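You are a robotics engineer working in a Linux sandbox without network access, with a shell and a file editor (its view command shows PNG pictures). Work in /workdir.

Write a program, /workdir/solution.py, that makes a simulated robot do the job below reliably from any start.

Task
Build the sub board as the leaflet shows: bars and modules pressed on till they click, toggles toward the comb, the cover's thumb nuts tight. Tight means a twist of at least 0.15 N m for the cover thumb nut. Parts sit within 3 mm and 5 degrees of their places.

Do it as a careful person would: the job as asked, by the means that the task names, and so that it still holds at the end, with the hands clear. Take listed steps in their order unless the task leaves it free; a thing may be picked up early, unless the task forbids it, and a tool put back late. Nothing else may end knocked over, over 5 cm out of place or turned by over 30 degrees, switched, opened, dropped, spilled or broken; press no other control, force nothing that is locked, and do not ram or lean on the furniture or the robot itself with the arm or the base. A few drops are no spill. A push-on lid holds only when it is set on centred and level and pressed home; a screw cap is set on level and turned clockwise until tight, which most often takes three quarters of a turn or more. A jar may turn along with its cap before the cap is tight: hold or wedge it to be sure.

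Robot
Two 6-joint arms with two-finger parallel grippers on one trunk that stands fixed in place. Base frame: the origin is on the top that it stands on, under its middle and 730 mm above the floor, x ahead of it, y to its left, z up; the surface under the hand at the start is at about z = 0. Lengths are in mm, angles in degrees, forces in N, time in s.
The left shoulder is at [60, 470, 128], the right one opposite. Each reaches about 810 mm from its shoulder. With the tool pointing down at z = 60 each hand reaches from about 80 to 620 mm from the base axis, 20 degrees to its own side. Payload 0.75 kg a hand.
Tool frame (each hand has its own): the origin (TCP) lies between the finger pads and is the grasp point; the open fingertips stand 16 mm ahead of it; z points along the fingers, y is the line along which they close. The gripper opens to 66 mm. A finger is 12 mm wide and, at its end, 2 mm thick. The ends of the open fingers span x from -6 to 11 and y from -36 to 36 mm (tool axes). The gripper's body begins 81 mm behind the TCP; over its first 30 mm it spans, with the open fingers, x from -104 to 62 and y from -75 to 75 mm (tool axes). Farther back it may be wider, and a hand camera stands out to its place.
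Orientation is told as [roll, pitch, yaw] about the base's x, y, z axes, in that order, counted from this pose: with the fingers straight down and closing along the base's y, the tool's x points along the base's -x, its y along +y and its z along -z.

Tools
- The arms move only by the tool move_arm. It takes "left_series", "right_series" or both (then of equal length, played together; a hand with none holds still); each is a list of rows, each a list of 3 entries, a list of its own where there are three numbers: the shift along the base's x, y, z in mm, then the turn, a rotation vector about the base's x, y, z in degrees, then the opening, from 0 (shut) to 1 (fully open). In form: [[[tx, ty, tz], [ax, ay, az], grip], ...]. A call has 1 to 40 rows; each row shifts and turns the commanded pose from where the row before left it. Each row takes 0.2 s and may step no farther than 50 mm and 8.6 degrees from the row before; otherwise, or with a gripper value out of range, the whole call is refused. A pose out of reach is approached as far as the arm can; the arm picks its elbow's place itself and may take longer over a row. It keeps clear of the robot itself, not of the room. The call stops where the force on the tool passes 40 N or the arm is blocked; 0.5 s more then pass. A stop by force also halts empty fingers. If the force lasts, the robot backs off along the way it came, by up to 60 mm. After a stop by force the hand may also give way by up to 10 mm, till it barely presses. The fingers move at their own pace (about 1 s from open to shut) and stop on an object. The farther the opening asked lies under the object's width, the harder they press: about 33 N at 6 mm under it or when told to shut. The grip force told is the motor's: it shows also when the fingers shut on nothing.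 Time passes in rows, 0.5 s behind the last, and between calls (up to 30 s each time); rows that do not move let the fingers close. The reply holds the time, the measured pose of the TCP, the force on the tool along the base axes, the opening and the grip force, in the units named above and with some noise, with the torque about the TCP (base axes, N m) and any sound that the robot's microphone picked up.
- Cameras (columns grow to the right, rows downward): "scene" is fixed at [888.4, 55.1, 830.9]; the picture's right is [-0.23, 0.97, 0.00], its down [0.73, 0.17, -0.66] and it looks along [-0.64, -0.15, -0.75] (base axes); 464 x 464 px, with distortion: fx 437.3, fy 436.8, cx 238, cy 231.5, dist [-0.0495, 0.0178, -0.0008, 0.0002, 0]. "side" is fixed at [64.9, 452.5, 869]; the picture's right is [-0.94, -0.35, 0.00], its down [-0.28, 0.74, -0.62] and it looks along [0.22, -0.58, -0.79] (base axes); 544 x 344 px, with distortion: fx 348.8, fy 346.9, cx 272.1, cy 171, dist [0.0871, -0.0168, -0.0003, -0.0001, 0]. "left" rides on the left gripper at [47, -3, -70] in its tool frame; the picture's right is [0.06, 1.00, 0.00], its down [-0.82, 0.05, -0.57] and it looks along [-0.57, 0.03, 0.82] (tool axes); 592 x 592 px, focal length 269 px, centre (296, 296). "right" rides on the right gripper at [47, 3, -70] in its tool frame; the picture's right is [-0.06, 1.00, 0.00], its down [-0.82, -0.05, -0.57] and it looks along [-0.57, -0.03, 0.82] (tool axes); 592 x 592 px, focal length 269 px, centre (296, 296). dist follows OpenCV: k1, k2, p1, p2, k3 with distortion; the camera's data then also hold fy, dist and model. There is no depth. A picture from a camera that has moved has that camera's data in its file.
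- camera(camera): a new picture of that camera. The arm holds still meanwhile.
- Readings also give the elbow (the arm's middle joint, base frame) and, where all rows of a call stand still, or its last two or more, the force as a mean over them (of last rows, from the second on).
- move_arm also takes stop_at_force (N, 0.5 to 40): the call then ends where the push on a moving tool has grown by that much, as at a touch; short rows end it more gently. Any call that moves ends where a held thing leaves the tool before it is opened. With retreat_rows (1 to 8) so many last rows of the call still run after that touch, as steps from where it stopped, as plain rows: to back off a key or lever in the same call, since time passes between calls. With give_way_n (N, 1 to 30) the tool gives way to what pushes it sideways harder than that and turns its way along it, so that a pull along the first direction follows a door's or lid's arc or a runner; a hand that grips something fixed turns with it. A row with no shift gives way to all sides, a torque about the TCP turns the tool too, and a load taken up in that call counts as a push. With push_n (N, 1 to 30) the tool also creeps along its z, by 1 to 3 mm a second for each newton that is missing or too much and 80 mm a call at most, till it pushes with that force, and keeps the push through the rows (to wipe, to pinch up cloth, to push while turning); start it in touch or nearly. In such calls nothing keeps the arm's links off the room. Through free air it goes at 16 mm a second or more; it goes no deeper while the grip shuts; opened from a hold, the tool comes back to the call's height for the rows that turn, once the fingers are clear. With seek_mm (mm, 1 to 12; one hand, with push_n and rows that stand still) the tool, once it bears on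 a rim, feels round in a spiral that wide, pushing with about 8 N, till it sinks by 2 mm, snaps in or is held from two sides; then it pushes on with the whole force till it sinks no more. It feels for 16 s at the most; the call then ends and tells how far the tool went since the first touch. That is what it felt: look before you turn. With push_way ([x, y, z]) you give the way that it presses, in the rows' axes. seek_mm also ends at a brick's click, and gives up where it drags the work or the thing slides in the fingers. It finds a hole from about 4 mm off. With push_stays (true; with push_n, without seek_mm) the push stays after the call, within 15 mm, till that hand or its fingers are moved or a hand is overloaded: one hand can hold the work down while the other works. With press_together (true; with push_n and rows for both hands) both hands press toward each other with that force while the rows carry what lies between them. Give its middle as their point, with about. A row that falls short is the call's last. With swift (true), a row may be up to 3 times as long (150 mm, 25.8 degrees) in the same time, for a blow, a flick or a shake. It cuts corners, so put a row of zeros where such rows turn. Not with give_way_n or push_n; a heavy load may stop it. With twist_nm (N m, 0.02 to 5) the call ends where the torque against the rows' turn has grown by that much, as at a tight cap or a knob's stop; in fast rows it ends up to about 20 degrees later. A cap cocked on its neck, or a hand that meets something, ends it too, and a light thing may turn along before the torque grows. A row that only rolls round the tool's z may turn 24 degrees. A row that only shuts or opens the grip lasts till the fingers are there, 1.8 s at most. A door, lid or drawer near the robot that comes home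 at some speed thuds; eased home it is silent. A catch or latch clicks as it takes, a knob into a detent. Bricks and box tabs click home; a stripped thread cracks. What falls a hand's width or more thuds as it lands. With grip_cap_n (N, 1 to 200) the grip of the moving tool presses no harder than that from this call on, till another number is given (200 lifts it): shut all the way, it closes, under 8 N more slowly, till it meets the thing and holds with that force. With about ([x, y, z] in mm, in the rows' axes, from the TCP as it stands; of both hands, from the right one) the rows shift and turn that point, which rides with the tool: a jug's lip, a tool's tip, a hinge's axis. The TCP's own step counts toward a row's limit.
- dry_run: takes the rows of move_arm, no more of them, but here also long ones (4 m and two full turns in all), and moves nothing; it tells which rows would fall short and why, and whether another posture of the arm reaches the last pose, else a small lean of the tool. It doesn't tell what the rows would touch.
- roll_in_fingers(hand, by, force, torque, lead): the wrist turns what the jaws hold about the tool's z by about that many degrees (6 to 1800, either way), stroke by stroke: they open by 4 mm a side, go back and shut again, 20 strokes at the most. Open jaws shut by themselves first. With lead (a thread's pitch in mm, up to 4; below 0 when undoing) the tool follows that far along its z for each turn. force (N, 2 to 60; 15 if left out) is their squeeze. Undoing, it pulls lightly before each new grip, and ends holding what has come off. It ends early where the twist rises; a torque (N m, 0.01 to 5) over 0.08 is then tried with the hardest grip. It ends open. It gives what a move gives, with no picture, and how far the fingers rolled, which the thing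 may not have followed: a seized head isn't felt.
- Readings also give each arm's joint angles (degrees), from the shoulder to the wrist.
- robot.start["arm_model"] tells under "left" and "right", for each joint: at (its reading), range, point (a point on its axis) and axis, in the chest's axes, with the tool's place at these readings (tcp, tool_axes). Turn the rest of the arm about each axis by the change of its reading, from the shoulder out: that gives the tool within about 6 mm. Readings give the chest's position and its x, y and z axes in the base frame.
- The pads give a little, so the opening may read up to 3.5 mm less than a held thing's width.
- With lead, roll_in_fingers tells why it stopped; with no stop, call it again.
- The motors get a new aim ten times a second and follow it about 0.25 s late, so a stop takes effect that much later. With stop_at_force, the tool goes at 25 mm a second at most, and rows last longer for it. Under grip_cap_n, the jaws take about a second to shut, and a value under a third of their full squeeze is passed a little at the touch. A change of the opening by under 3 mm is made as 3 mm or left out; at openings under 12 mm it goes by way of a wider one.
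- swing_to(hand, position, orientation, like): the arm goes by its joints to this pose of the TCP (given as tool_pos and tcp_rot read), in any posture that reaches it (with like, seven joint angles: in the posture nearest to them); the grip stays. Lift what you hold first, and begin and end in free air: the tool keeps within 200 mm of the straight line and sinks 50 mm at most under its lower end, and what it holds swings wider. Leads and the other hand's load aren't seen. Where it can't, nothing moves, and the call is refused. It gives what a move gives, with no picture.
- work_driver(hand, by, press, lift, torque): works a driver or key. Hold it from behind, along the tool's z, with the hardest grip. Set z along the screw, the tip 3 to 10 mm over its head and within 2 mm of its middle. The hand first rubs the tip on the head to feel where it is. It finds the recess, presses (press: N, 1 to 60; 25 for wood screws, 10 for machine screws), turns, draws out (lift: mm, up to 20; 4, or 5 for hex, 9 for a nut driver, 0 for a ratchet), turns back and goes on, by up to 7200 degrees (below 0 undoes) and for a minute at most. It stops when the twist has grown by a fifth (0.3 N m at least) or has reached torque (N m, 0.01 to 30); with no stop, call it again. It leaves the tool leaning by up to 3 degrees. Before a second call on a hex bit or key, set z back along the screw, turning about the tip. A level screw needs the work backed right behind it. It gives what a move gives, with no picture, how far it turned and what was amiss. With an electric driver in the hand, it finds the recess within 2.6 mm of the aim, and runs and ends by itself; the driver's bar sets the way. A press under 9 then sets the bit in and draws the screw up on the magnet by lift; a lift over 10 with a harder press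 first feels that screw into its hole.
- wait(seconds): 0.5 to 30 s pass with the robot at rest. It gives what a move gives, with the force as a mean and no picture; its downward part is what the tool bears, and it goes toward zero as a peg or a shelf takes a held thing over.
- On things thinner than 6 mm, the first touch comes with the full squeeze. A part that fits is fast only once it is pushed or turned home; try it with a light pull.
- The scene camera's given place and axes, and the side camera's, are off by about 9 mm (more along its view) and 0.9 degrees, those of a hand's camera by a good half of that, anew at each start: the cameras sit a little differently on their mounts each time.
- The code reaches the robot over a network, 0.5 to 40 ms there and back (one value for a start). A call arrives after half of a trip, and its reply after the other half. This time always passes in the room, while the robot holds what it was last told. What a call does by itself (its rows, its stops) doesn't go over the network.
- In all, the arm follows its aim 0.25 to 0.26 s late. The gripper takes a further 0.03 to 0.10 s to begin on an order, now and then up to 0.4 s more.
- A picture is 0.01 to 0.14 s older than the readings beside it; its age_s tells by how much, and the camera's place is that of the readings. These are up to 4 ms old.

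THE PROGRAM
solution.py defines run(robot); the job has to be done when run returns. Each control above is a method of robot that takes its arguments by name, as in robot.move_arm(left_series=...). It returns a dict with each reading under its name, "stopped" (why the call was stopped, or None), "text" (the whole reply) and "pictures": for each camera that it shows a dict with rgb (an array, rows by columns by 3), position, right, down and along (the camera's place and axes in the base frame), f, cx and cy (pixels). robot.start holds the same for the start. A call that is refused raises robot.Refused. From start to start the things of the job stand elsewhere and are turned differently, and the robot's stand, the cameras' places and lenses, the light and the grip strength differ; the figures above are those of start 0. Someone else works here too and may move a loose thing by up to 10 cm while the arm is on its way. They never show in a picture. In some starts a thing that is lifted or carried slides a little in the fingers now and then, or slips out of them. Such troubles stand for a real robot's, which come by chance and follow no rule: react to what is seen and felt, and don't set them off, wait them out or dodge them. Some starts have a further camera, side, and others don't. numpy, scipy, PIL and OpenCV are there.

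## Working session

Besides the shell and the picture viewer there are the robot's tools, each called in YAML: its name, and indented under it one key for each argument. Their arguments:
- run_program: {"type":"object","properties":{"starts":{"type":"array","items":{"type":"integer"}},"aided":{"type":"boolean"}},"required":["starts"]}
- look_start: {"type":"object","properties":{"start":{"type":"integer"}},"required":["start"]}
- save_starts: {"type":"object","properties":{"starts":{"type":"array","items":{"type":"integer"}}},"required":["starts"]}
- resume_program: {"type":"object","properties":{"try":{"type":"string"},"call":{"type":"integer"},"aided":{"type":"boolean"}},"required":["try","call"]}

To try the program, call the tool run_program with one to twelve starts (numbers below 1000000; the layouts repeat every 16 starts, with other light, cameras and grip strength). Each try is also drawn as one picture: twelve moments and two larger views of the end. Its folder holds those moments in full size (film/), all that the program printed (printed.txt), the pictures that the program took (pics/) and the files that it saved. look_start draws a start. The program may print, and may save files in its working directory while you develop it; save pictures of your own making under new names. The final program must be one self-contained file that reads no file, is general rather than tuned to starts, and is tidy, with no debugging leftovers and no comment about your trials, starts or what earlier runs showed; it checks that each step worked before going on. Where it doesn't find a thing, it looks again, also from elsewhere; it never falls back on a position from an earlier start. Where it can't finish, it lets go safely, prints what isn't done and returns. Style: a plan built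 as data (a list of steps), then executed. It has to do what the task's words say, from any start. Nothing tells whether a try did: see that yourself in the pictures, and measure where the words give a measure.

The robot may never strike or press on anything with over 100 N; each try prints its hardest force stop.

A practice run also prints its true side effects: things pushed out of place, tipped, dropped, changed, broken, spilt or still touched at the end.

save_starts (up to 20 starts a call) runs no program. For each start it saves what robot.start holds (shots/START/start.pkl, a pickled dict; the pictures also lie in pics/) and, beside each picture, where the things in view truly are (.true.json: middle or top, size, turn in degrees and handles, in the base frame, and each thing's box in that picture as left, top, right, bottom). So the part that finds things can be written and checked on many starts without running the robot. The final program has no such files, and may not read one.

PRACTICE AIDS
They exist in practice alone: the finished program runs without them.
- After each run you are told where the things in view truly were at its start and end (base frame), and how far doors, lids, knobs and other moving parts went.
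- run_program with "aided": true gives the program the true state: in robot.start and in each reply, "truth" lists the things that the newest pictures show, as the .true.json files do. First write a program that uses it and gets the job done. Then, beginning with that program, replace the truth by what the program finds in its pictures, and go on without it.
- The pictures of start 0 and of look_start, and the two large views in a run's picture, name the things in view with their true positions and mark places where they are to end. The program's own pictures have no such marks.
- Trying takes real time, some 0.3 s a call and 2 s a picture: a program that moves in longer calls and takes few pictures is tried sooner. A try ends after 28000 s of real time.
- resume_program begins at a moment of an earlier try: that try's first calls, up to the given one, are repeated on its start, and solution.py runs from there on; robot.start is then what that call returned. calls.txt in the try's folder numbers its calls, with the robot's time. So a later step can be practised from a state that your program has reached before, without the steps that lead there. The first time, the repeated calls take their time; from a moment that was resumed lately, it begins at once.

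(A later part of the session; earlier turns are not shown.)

```bash
cd /workdir; ls -la dev dev/src runs | head -120; wc -l dev/src/*
```

```text
dev:
total 83784
drwxr-xr-x 3 agent agent     4096 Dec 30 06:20 .
drwxr-xr-x 8 agent agent     4096 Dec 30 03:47 ..
-rw-r--r-- 1 agent agent      110 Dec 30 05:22 all5.sh
-rw-r--r-- 1 agent agent      556 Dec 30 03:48 an3.py
-rw-r--r-- 1 agent agent      496 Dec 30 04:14 an5.py
-rw-r--r-- 1 agent agent     7371 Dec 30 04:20 ba.py
-rw-r--r-- 1 agent agent     2158 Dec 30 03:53 base.py
-rwxr-xr-x 1 agent agent      479 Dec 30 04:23 build.sh
-rw-r--r-- 1 agent agent     6964 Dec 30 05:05 cal_010_start106.pkl
-rw-r--r-- 1 agent agent     6964 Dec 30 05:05 cal_010_start107.pkl
-rw-r--r-- 1 agent agent     8303 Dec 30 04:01 cams0.pkl
-rw-r--r-- 1 agent agent     8337 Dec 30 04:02 cams1.pkl
-rw-r--r-- 1 agent agent     8337 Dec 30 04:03 cams2.pkl
-rw-r--r-- 1 agent agent     9807 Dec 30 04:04 cams3.pkl
-rw-r--r-- 1 agent agent     9807 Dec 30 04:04 cams4.pkl
-rw-r--r-- 1 agent agent    10411 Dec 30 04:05 cams5.pkl
-rw-r--r-- 1 agent agent    12952 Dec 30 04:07 cams6.pkl
-rw-r--r-- 1 agent agent     1274 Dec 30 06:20 debug.py
-rw-r--r-- 1 agent agent      703 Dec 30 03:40 e1.py
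-rw-r--r-- 1 agent agent     2204 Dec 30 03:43 e2.py
-rw-r--r-- 1 agent agent      826 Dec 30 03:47 e3.py
-rw-r--r-- 1 agent agent     1711 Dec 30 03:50 e4.py
-rw-r--r-- 1 agent agent      734 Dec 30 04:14 e5.py
-rw-r--r-- 1 agent agent      797 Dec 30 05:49 ev.py
-rw-r--r-- 1 agent agent     2466 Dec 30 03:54 fing0.py
-rw-r--r-- 1 agent agent     4104 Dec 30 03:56 fing1.py
-rw-r--r-- 1 agent agent     3158 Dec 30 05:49 found0.pkl
-rw-r--r-- 1 agent agent     3158 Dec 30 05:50 found1.pkl
-rw-r--r-- 1 agent agent     3158 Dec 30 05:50 found10.pkl
-rw-r--r-- 1 agent agent     2999 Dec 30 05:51 found11.pkl
-rw-r--r-- 1 agent agent     3158 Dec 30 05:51 found12.pkl
-rw-r--r-- 1 agent agent     3158 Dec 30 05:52 found13.pkl
-rw-r--r-- 1 agent agent     3158 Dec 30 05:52 found14.pkl
-rw-r--r-- 1 agent agent     2999 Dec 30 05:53 found15.pkl
-rw-r--r-- 1 agent agent     3158 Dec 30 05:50 found2.pkl
-rw-r--r-- 1 agent agent     3158 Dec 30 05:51 found3.pkl
-rw-r--r-- 1 agent agent     3158 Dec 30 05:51 found4.pkl
-rw-r--r-- 1 agent agent     3158 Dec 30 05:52 found5.pkl
-rw-r--r-- 1 agent agent     3158 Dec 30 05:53 found6.pkl
-rw-r--r-- 1 agent agent     2999 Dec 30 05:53 found7.pkl
-rw-r--r-- 1 agent agent     3158 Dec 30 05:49 found8.pkl
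-rw-r--r-- 1 agent agent     3158 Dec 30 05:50 found9.pkl
-rw-r--r-- 1 agent agent     1436 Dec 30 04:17 g1.py
-rw-r--r-- 1 agent agent     1386 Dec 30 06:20 hooks.py
-rw-r--r-- 1 agent agent     1832 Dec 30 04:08 k1.py
-rw-r--r-- 1 agent agent     1497 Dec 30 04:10 k2.py
-rw-r--r-- 1 agent agent     1421 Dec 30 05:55 k3.py
-rw-r--r-- 1 agent agent      604 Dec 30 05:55 k4.py
-rw-r--r-- 1 agent agent     1164 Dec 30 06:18 k5.py
-rw-r--r-- 1 agent agent     1838 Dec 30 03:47 kin0.py
-rw-r--r-- 1 agent agent     2723 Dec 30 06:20 lib.py
-rw-r--r-- 1 agent agent     1767 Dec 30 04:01 m1.py
-rw-r--r-- 1 agent agent     1959 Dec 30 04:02 m2.py
-rw-r--r-- 1 agent agent      504 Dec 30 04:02 m3.py
-rw-r--r-- 1 agent agent     2379 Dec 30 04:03 m4.py
-rw-r--r-- 1 agent agent      771 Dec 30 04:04 m5.py
-rw-r--r-- 1 agent agent      732 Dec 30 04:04 m6.py
-rw-r--r-- 1 agent agent     3649 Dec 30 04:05 m7.py
-rw-r--r-- 1 agent agent     1181 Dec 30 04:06 m8.py
-rw-r--r-- 1 agent agent     1769 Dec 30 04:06 m9.py
-rw-r--r-- 1 agent agent      628 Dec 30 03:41 mont.py
-rw-r--r-- 1 agent agent     1666 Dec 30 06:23 o1.txt
-rw-r--r-- 1 agent agent     1555 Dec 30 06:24 o2.txt
-rw-r--r-- 1 agent agent    10253 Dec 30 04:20 old_geometry.py
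-rw-r--r-- 1 agent agent    13160 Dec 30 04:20 old_vision.py
-rw-r--r-- 1 agent agent      278 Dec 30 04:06 scene0.pkl
drwxr-xr-x 2 agent agent     4096 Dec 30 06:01 src
-rw-r--r-- 1 agent agent      900 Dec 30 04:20 t1.py
-rw-r--r-- 1 agent agent     1639 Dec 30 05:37 t10.py
-rw-r--r-- 1 agent agent     1568 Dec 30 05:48 t11.py
-rw-r--r-- 1 agent agent     1260 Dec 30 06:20 t12.py
-rw-r--r-- 1 agent agent     1023 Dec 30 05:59 t13.py
-rw-r--r-- 1 agent agent      784 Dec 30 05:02 t2.py
-rw-r--r-- 1 agent agent      969 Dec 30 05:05 t3.py
-rw-r--r-- 1 agent agent      877 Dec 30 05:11 t4.py
-rw-r--r-- 1 agent agent      846 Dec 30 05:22 t5.py
-rw-r--r-- 1 agent agent     1169 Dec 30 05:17 t6.py
-rw-r--r-- 1 agent agent      567 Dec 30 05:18 t7.py
-rw-r--r-- 1 agent agent      834 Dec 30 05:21 t8.py
-rw-r--r-- 1 agent agent      706 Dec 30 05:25 t9.py
-rw-r--r-- 1 agent agent 85344704 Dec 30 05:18 tints.npy
-rw-r--r-- 1 agent agent     1672 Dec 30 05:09 x1.py
-rw-r--r-- 1 agent agent     1162 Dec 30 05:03 x2.py
-rw-r--r-- 1 agent agent     3355 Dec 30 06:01 x3.py
-rw-r--r-- 1 agent agent      651 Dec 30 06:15 x4.py
-rw-r--r-- 1 agent agent      892 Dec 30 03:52 zoom.py

dev/src:
total 128
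drwxr-xr-x 2 agent agent  4096 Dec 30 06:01 .
drwxr-xr-x 3 agent agent  4096 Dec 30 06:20 ..
-rw-r--r-- 1 agent agent 11195 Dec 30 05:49 10_geometry.py
-rw-r--r-- 1 agent agent  9884 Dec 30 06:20 20_shapes.py
-rw-r--r-- 1 agent agent 13195 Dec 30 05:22 30_vision.py
-rw-r--r-- 1 agent agent 14811 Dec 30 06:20 35_search.py
-rw-r--r-- 1 agent agent 16744 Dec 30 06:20 40_arm.py
-rw-r--r-- 1 agent agent 12584 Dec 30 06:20 50_plan.py
-rw-r--r-- 1 agent agent  9560 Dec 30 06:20 60_bench.py
-rw-r--r-- 1 agent agent  6832 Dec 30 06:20 65_hands.py
-rw-r--r-- 1 agent agent  5450 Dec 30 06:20 70_job.py

runs:
total 124
drwxr-xr-x 31 agent agent 4096 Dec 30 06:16 .
drwxr-xr-x  8 agent agent 4096 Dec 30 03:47 ..
drwxr-xr-x  3 agent agent 4096 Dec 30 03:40 002_start14
drwxr-xr-x  4 agent agent 4096 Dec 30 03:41 003_start0
drwxr-xr-x  4 agent agent 4096 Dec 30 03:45 004_start0
drwxr-xr-x  4 agent agent 4096 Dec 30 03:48 005_start0
drwxr-xr-x  4 agent agent 4096 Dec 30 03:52 006_start8
drwxr-xr-x  4 agent agent 4096 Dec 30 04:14 007_start3
drwxr-xr-x  4 agent agent 4096 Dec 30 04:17 008_start3
drwxr-xr-x  4 agent agent 4096 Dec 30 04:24 009_start106
drwxr-xr-x  4 agent agent 4096 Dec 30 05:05 010_start106
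drwxr-xr-x  4 agent agent 4096 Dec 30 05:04 010_start107
drwxr-xr-x  4 agent agent 4096 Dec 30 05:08 011_start112
drwxr-xr-x  4 agent agent 4096 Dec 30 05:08 011_start113
drwxr-xr-x  4 agent agent 4096 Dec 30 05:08 011_start114
   256 dev/src/10_geometry.py
   172 dev/src/20_shapes.py
   263 dev/src/30_vision.py
   269 dev/src/35_search.py
   337 dev/src/40_arm.py
   223 dev/src/50_plan.py
   179 dev/src/60_bench.py
   156 dev/src/65_hands.py
   112 dev/src/70_job.py
  1967 total
```

```bash
cd /workdir/dev; cat src/10_geometry* src/20_shapes*
```

```text
import functools
import itertools
from collections import namedtuple

import cv2
import numpy as np
from scipy.spatial import ConvexHull
from scipy.spatial.transform import Rotation

# ----------------------------------------------------------------------------------------------
# Poses: 4 x 4 matrices, in mm and degrees
# ----------------------------------------------------------------------------------------------
X, Y, Z = np.eye(3)
RAD = np.pi / 180


def unit(v):
    v = np.asarray(v, float)
    return v / np.maximum(np.linalg.norm(v, axis=-1, keepdims=True), 1e-12)


def turn(rotvec):
    return Rotation.from_rotvec(np.asarray(rotvec, float), degrees=True).as_matrix()


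def rotvec(matrix):
    return Rotation.from_matrix(matrix).as_rotvec(degrees=True)


def pose(place=(0, 0, 0), axes=np.eye(3)):
    result = np.zeros(np.broadcast_shapes(np.shape(place)[:-1], np.shape(axes)[:-2]) + (4, 4))
    result[..., :3, :3], result[..., :3, 3], result[..., 3, 3] = axes, place, 1
    return result


def inverse(frame):
    return pose(-frame[:3, :3].T @ frame[:3, 3], frame[:3, :3].T)


def carry(frame, points):
    return np.asarray(points, float) @ frame[:3, :3].T + frame[:3, 3]


def carry_all(frames, points):
    return points @ np.swapaxes(frames[:, :3, :3], 1, 2) + frames[:, None, :3, 3]


def shifted(frame, shift):
    return pose(frame[..., :3, 3] + shift, frame[..., :3, :3])


def nudged(frame, step):
    """The frame shifted by step[:3] and turned about its own origin by step[3:]."""
    return pose(frame[:3, 3] + step[:3], turn(step[3:]) @ frame[:3, :3])


def offset(frame, start):
    """The step that nudges start to frame."""
    return np.r_[frame[:3, 3] - start[:3, 3], rotvec(frame[:3, :3] @ start[:3, :3].T)]


def angle(a, b):
    return np.degrees(np.arccos(np.clip(np.sum(unit(a) * unit(b), axis=-1), -1, 1)))


def swing(start, end):
    """The smallest turn that takes one direction to another."""
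    axis = np.cross(start, end)
    if np.linalg.norm(axis) < 1e-9:
        axis = np.cross(start, X if abs(unit(start)[0]) < 0.9 else Y)
    return turn(unit(axis) * angle(start, end))


def line(start, end, count=12):
    """Frames on the straight way from start to end."""
    steps = np.linspace(0, 1, count)[:, None] * offset(end, start)
    return pose(start[:3, 3] + steps[:, :3], turn(steps[:, 3:]) @ start[:3, :3])


def wrapped(degrees):
    return (degrees + 180) % 360 - 180


# ----------------------------------------------------------------------------------------------
# Shapes made of boxes and upright rods
# ----------------------------------------------------------------------------------------------
COLOURS = {
    'wood': (161, 140, 112), 'board': (83, 66, 54), 'strip': (110, 91, 67), 'white': (231, 226, 219),
    'case': (186, 180, 170), 'grey': (96, 95, 95), 'black': (56, 54, 54), 'dark': (22, 21, 21),
    'steel': (128, 126, 125), 'brass': (111, 86, 43), 'copper': (125, 67, 38), 'red': (194, 65, 58),
    'yellow': (209, 170, 50), 'blue': (60, 88, 147), 'orange': (243, 126, 59), 'green': (62, 122, 71),
    'gloss': (57, 55, 53), 'paper': (192, 180, 164)}
MATERIALS = list(COLOURS)
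PALETTE = np.array(list(COLOURS.values()), float)
PAINT = 0.04
Solid = namedtuple('Solid', 'low high material round sharp')


def box(x, y, z, material, sharp=True):
    """A box from three ranges; a single number stands for a width about zero."""
    spans = np.array([sorted(s) if np.ndim(s) else (-s / 2, s / 2) for s in (x, y, z)], float)
    return Solid(spans[:, 0], spans[:, 1], material, False, sharp)


def rod(x, y, diameter, z, material, sharp=True):
    return box(around(x, diameter), around(y, diameter), z, material, sharp)._replace(round=True)


def around(middle, width):
    return middle - width / 2, middle + width / 2


def paint(z):
    return z, z + PAINT


def lattice(solid, spacing):
    """Points all over the faces of a solid's box."""
    ticks = [np.linspace(a, b, int(np.ceil((b - a) / spacing)) + 1) for a, b in zip(solid.low, solid.high)]
    points = np.array(list(itertools.product(*ticks)))
    return points[(np.isclose(points, solid.low) | np.isclose(points, solid.high)).any(1)]


class Shape:
    """Solids, and the sample points along their edges and along thin dark lines."""

    def __init__(self, solids, spacing, lines=()):
        self.solids = solids
        self.low = np.array([s.low for s in solids])
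        self.high = np.array([s.high for s in solids])
        self.round = np.array([s.round for s in solids])
        self.material = np.array([MATERIALS.index(s.material) for s in solids])
        self.bounds = np.array([self.low.min(0), self.high.max(0)])
        self.middle = self.bounds.mean(0)
        self.radius = np.linalg.norm(self.bounds[1] - self.middle)
        self.spacing = spacing
        runs = [run for i, s in enumerate(solids) if s.sharp for run in self._runs(i, s)]
        runs += [self._run(-1 - i, np.array(a, float), np.array(b, float)) for i, (a, b) in enumerate(lines)]
        runs = np.vstack(runs + [np.zeros((0, 7))])
        runs = runs[np.unique(np.round(runs[:, :6] * 4), axis=0, return_index=True)[1]]
        runs = runs[self.distance(runs[:, :3]) > -0.1]
        self.points, self.tangents, self.owner = runs[:, :3], runs[:, 3:6], runs[:, 6].astype(int)

    def _run(self, owner, start, end):
        count = int(round(np.linalg.norm(end - start) / self.spacing))
        along = (np.arange(count)[:, None] + 0.5) / max(count, 1)
        return np.c_[start + along * (end - start), np.tile(np.r_[unit(end - start), owner], (count, 1))]

    def _runs(self, owner, solid):
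        low, high = solid.low, solid.high
        levels = [high[2]] if high[2] - low[2] < 0.3 else [low[2], high[2]]
        if solid.round:
            radius, middle = (high[0] - low[0]) / 2, (low + high) / 2
            count = max(10, int(2 * np.pi * radius / self.spacing))
            a = np.arange(count) * 2 * np.pi / count
            for z in levels:
                yield np.c_[middle[0] + radius * np.cos(a), middle[1] + radius * np.sin(a), 0 * a + z,
                            -np.sin(a), np.cos(a), 0 * a, 0 * a + owner]
            return
        for z in levels:
            for y in (low[1], high[1]):
                yield self._run(owner, np.array([low[0], y, z]), np.array([high[0], y, z]))
            for x in (low[0], high[0]):
                yield self._run(owner, np.array([x, low[1], z]), np.array([x, high[1], z]))
        for x, y in itertools.product((low[0], high[0]), (low[1], high[1])):
            yield self._run(owner, np.array([x, y, low[2]]), np.array([x, y, high[2]]))

    def edges(self, eye):
        """Points, tangents and owners of all edges, with the rods' outlines as seen from eye."""
        runs = [np.c_[self.points, self.tangents, self.owner]]
        for i in np.flatnonzero(self.round & (self.high[:, 2] - self.low[:, 2] > 2)):
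            middle, radius = (self.low[i, :2] + self.high[i, :2]) / 2, (self.high[i, 0] - self.low[i, 0]) / 2
            away = eye[:2] - middle
            if self.solids[i].sharp and np.hypot(*away) > 1.05 * radius:
                for a in np.arctan2(away[1], away[0]) + np.array([1, -1]) * np.arccos(radius / np.hypot(*away)):
                    foot = middle + radius * np.array([np.cos(a), np.sin(a)])
                    runs.append(self._run(i, np.r_[foot, self.low[i, 2]], np.r_[foot, self.high[i, 2]]))
        runs = np.vstack(runs)
        return runs[:, :3], runs[:, 3:6], runs[:, 6].astype(int)

    def distance(self, points):
        """Signed distance of points from the nearest solid."""
        half = (self.high - self.low) / 2
        rel = np.abs(points[:, None] - (self.low + half))
        gap = rel - half
        if self.round.any():
            gap[:, self.round, 0] = np.hypot(rel[:, self.round, 0], rel[:, self.round, 1]) - half[self.round, 0]
            gap[:, self.round, 1] = -1e3
        outside = np.sqrt((np.maximum(gap, 0) ** 2).sum(2))
        return (outside + np.minimum(gap.max(2), 0)).min(1)

    def cast(self, eye, rays):
        """For each ray from eye: how far it runs, and the solid and the normal that it meets."""
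        slope = (1 / np.where(np.abs(rays) < 1e-9, 1e-9, rays)).astype(np.float32)
        near, far = [], []
        for k in range(3):
            a = slope[:, k, None] * (self.low[:, k] - eye[k]).astype(np.float32)
            b = slope[:, k, None] * (self.high[:, k] - eye[k]).astype(np.float32)
            near.append(np.minimum(a, b))
            far.append(np.maximum(a, b))
        if self.round.any():
            rel = eye[:2] - (self.low + self.high)[self.round, :2] / 2
            flat = np.maximum((rays[:, :2] ** 2).sum(1), 1e-12)[:, None]
            mid = -(rays[:, :2] @ rel.T) / flat
            square = mid ** 2 - ((rel ** 2).sum(1) - ((self.high - self.low)[self.round, 0] / 2) ** 2) / flat
            half = np.where(square > 0, np.sqrt(np.abs(square)), -1.0)
            for k in range(2):
                near[k][:, self.round], far[k][:, self.round] = mid - half, mid + half
        enter = np.maximum(np.maximum(near[0], near[1]), near[2])
        enter[(enter > np.minimum(np.minimum(far[0], far[1]), far[2])) | (enter <= 0)] = np.inf
        rows, solid = np.arange(len(rays)), enter.argmin(1)
        depth = enter[rows, solid]
        axis = np.argmax([n[rows, solid] for n in near], axis=0)
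        normal = -np.eye(3)[axis] * np.sign(rays)
        side = self.round[solid] & (axis < 2) & np.isfinite(depth)
        if side.any():
            spot = eye + rays[side] * depth[side, None] - (self.low + self.high)[solid[side]] / 2
            normal[side] = unit(spot * [1, 1, 0])
        return depth, solid, normal


class Body:
    def __init__(self, name, shape, frame=None):
        self.name, self.shape, self.frame = name, shape, frame

    def middle(self):
        return carry(self.frame, self.shape.middle)

    def corners(self):
        return carry(self.frame, list(itertools.product(*self.shape.bounds.T)))

    def moved(self, frame):
        return Body(self.name, self.shape, frame)


Hits = namedtuple('Hits', 'depth body material normal')


def cast(bodies, eye, rays):
    """What each ray meets first among the bodies."""
    count = len(rays)
    hits = Hits(np.full(count, np.inf), np.full(count, -1), np.full(count, -1), np.zeros((count, 3)))
    for index, body in enumerate(bodies):
        start, way = carry(inverse(body.frame), eye), rays @ body.frame[:3, :3]
        with np.errstate(divide='ignore', invalid='ignore'):
            a, b = (body.shape.bounds[0] - start) / way, (body.shape.bounds[1] - start) / way
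        enter, leave = np.minimum(a, b).max(1), np.maximum(a, b).min(1)
        rows = np.flatnonzero((enter <= leave) & (leave > 0) & (enter < hits.depth))
        if len(rows):
            depth, solid, normal = body.shape.cast(start, way[rows])
            first = depth < hits.depth[rows]
            rows = rows[first]
            hits.depth[rows], hits.body[rows] = depth[first], index
            hits.material[rows] = body.shape.material[solid[first]]
            hits.normal[rows] = normal[first] @ body.frame[:3, :3].T
    return hits
# ----------------------------------------------------------------------------------------------
# The kit. Its frame has the table at z = 0, x away from the robot and y to the left.
# ----------------------------------------------------------------------------------------------
BOARD_X, BOARD_Y, BOARD_TOP = (186, 509.5), (-513, 330.3), 15
CASE_X, CASE_Y = 288, -93
FLOOR, WALL_TOP, RAIL_TOP, POST_TOP, STUD_TOP = 18.9, 46.7, 26.2, 86.2, 97.5
SLOT = 18
MODULE_FOOT = 21
STUDS = [(CASE_X - 66, CASE_Y + 100), (CASE_X + 66, CASE_Y - 100)]
MODULE_NESTS = [(408, 197, 2), (408, 112, 2), (263, 152, 1), (263, 87, 1), (263, 277, 1), (408, 272, 1),
                (263, 215, 1), (448, 37, 1)]


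def outward(middle, side, start, width):
    return middle + side * start, middle + side * (start + width)


def case_solids():
    x, y = CASE_X, CASE_Y
    near, far = outward(x, -1, 87.2, 2.8), outward(x, 1, 87.2, 2.8)
    solids = [box(around(x, 180), around(y, 234.7), (BOARD_TOP, FLOOR), 'case'),
              box(near, around(y, 234.7), (BOARD_TOP, WALL_TOP), 'case'),
              box(far, around(y, 234.7), (BOARD_TOP, 26.2), 'case'),
              box(around(x, 35), around(y, 181), (FLOOR, RAIL_TOP), 'steel')]
    for side, colour in ((1, 'green'), (-1, 'blue')):
        solids += [box(far, outward(y, side, 15, 25), (BOARD_TOP, WALL_TOP), 'case'),
                   box(far, outward(y, side, 70, 47.35), (BOARD_TOP, WALL_TOP), 'case'),
                   box(around(x, 180), outward(y, side, 114.55, 2.8), (BOARD_TOP, WALL_TOP), 'case'),
                   box(around(x, 39.4), outward(y, side, 90.5, 8), (FLOOR, 40.1), 'grey'),
                   box(around(x + 60, 9), around(y + side * 43, 50), paint(FLOOR), colour),
                   box(around(x, 60), outward(y, side, 117.8, 8.5), (BOARD_TOP, 26.4), 'strip')]
        solids += [box(outward(x, side, 90.3, 8.5), around(y + 93 * k, 30), (BOARD_TOP, 26.4), 'strip')
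                   for k in (-1, 0, 1)]
        for end in (1, -1):
            solids.append(box(around(x + 60, 19), outward(y + side * 43, end, 35.65, 1.9), (FLOOR, 23.5), 'case'))
            solids += [box(outward(x + 60, k, 7.6, 1.9), outward(y + side * 43, end, 20.1, 16), (FLOOR, 23.5),
                           'case') for k in (1, -1)]
    for stud in STUDS:
        solids += [rod(*stud, 12, (FLOOR, POST_TOP), 'white'), rod(*stud, 4.6, (POST_TOP, STUD_TOP), 'steel')]
    return solids


def board_solids():
    solids = [box(BOARD_X, BOARD_Y, (0, BOARD_TOP), 'board'),
              box((408, 444), around(-113, 7), (BOARD_TOP, 26.2), 'strip', sharp=False)]
    for side in (1, -1):
        solids += [box(around(x, 60), outward(y, side, 9 * poles + 0.2, 4.2), (BOARD_TOP, 22.4), 'strip')
                   for x, y, poles in MODULE_NESTS]
        solids += [box(outward(223, side, 6.4, 3.6), around(-363 + 70 * k, 28), (BOARD_TOP, 20.6), 'strip')
                   for k in (-1, 0, 1)]
        solids.append(box(around(436, 16), around(-113 + side * 36, 7), (BOARD_TOP, 26.2), 'strip'))
    return solids


RAIL_LINES = [[(CASE_X + x, CASE_Y + k * SLOT, RAIL_TOP) for x in (-16.5, 16.5)] for k in range(-4, 5)]
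CASE = Body('case', Shape(case_solids(), 3, RAIL_LINES), pose())
BOARD = Body('board', Shape(board_solids(), 4), pose())
LEAFLET = Body('leaflet', Shape([box((0, 3), (-310, 120), (0, 330), 'paper')], 8),
               pose((526.6, 0, 0), turn(27.5 * Y)))
TABLE = Shape([box((-200, 900), (-900, 900), (-20, 0), 'wood', sharp=False)], 50)
STAND = Shape([rod(0, 0, 104, (0, 900), 'grey', sharp=False)]
              + [rod(60, y, size, (0, top), 'dark', sharp=False)
                 for y in (470, -470) for size, top in ((220, 22), (140, 190))], 50)

# ----------------------------------------------------------------------------------------------
# The parts. Each has its origin under its middle and stands as it does in the finished board.
# rests: which of its directions may point down, and the cost of setting it down so (None: never).
# pinches: where and along what the fingers may close on it. twins: the turns that leave it alike.
# ----------------------------------------------------------------------------------------------
Kind = namedtuple('Kind', 'shape rests pinches twins')
Pinch = namedtuple('Pinch', 'point axis width cost')
ONE_WAY, TWO_WAYS, ANY_WAY = ([pose(axes=turn(a * Z)) for a in range(0, 360, step)] for step in (360, 180, 30))


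def module(poles, colour=None, holes=()):
    width, shoulder = SLOT * poles - 0.5, 49.3 if colour else 39.3
    solids = [box(82, width, (5.3, shoulder), 'case'), box(44.8, width, (shoulder, 71.3), 'case')]
    solids += [box(outward(0, side, 17.7, 23.3), width, (0, shoulder), 'case') for side in (1, -1)]
    if colour:
        solids += [box(40.6, width - 2.5, paint(71.3), colour),
                   box((-15.6, -8.1), width - 5.7, (71.3, 79), colour),
                   box((-8, 0.8), width - 6.2, paint(71.3 + PAINT), 'black')]
        solids += [rod(x, SLOT * (k - (poles - 1) / 2), 6.3, paint(shoulder), 'grey')
                   for x in (-27, 27) for k in range(poles)]
        solids += [box((-37, -32), around(y, 8.8), paint(shoulder), 'black') for y in holes]
    pinches = [Pinch((0, -1.0 * (poles == 1), 62), X, 45, 0), Pinch((0, 0, 58), Y, width, 3)]
    pinches += [Pinch((x, 0, 26), Y, width, 4) for x in (-26, 26)]
    pinches += [Pinch((x, 0, shoulder / 2), Z, shoulder, 4) for x in (-32, 32)]
    rests = [(-Z, 0), (Y, 0), (-Y, 0), (X, None), (-X, None)]
    return Kind(Shape(solids, 2.5), rests, pinches, ONE_WAY if colour else TWO_WAYS)


def bar(colour):
    solids = [box(13.6, 69.4, (0, 19.8), colour), box(6.6, 63.6, (19.8, 25.6), 'brass')]
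    solids += [rod(0, 9 * k, 4.9, (25.6, 26.2), 'steel') for k in range(-3, 4)]
    pinches = [Pinch((0, 0, 13), X, 14, 0)] + [Pinch((x, y, 13), Z, 26, abs(y) / 6) for x in (-2, 2) for y in (0, -20, 20)]
    return Kind(Shape(solids, 2), [(-Z, 0), (X, 0), (Y, 3), (Z, None)], pinches, TWO_WAYS)


def entry():
    solids = [box(outward(0, side, 2.3, 3), 35.7, (0, 22.6), 'grey') for side in (1, -1)]
    solids.append(box(4.6, 29.1, (3, 22.6), 'grey'))
    pinches = [Pinch((0, 0, 15), X, 11, 0), Pinch((0, 0, 11.5), X, 11, 1)]
    pinches += [Pinch((x, 0, 11.5), Y, 36, 1) for x in (-2.8, 2.8)]
    return Kind(Shape(solids, 1.5), [(-Z, 0), (X, 0), (Z, None), (Y, None)], pinches, TWO_WAYS)


def comb():
    solids = [box(6, 103.8, (9.8, 22.8), 'grey'), box((-22, -3), 20, (9.8, 22.8), 'grey')]
    solids += [box(2.6, around(SLOT * (k - 2.5), 6.6), (0, 9.8), 'copper') for k in range(6)]
    rests = [(unit((-0.43, 0, -0.9)), 0), (X, 0), (Z, 0), (unit((-0.9, 0, -0.43)), None)]
    return Kind(Shape(solids, 2), rests, [Pinch((-12, 0, 18.5), Y, 20, 0)] + [Pinch((0, y, 17), X, 6, 4) for y in (-24, 24)], ONE_WAY)


def cover():
    top, solids = (39.5, 42.4), []
    for side in (1, -1):
        solids += [box(outward(0, side, 87, 3), 235, (0, top[1]), 'white'),
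                   box(180, outward(0, side, 114.5, 3), (0, top[1]), 'white'),
                   box(outward(0, side, 23.2, 66.8), 235, top, 'white'),
                   box(180, outward(0, side, 91.3, 26.2), top, 'white'),
                   box(around(side * 46, 10), 99, (top[1], 54.6), 'steel'),
                   rod(side * 66, -side * 100, 6.8, paint(top[1]), 'dark')]
    return Kind(Shape(solids, 4), [(-Z, 0)], [Pinch((x, 0, 49.5), X, 10, 0) for x in (-46, 46)], TWO_WAYS)


def nut():
    solids = [rod(0, 0, 25, (4, 16.4), 'gloss'), rod(0, 0, 15.8, (PAINT, 4), 'gloss'), rod(0, 0, 5.5, paint(0), 'dark')]
    pinches = [Pinch((0, 0, 10.5), X, 25, 0), Pinch((0, 0, 8.5), X, 25, 0.5)]
    return Kind(Shape(solids, 1.5), [(-Z, 0), (Y, 2), (Z, None)], pinches, ANY_WAY)


class Part(Body):
    """A loose part. frame is None while its place is unknown."""

    def __init__(self, name, kind, nest=None):
        super().__init__(name, kind.shape)
        self.kind, self.seated, self.last_seen = kind, False, None
        self.nest = None if nest is None else pose(nest)


# ----------------------------------------------------------------------------------------------
# The gripper, in its tool frame. A finger's y counts from its inner face.
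# ----------------------------------------------------------------------------------------------
FULL_OPENING = 66.0
TIP, PAD_X, PAD_DEPTH = 16.0, 2.5, 5.0
FINGER_CORNERS = np.array([(-1.58, -0.16, 15.36), (8.19, 0.29, 16.64), (-26.99, 6.97, -53.9), (16.41, 20.33, -25.94),
                           (1.46, 2.0, -2.68), (-17.8, 7.39, -55.95), (18.53, 6.26, -39.66)])
FINGER_LINES = [(0, 2, 0.03, 0.95, 24, 1.0), (0, 1, 0.2, 0.8, 4, 1.0), (1, 3, 0.04, 0.85, 20, 1.0),
                (4, 5, 0.05, 0.9, 12, 0.4), (1, 6, 0.1, 0.9, 8, 0.15)]
FINGER_HULL = np.vstack([FINGER_CORNERS[:4], FINGER_CORNERS[:2] + 2.5 * Y,
                         [(19, 28, -41), (-29, 8, -62), (-22, 12, -75), (-22, 30, -75), (-7, 32, -60),
                          (27, 6, -58), (23, 32, -60)]])
HAND_BOXES = [box(48, 150, (-105, -78), 'black'), box((-104, -30), 50, (-135, -81), 'black'),
              box((24, 62), 36, (-100, -66), 'black'), box(60, 76, (-190, -105), 'black')]


def both_fingers(points, opening):
    return np.vstack([points * (1, side, 1) + (0, side * opening / 2, 0) for side in (1, -1)])


def finger_skin():
    """Points on the edges of a finger: close ones near its tip, and wider ones further up."""
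    corners = FINGER_HULL
    pairs = [(0, 1), (0, 2), (1, 11), (4, 9), (5, 3), (3, 6), (4, 3), (6, 12), (9, 12), (2, 11)]
    points = np.vstack([np.linspace(corners[a], corners[b], int(np.linalg.norm(corners[a] - corners[b]) / 2.5) + 1)
                        for a, b in pairs])
    return points[points[:, 2] > -8], points[points[:, 2] <= -8][::3]


FINGER_END, FINGER_SHANK = finger_skin()
HAND_SKIN = np.vstack([lattice(solid, 18) for solid in HAND_BOXES])
```

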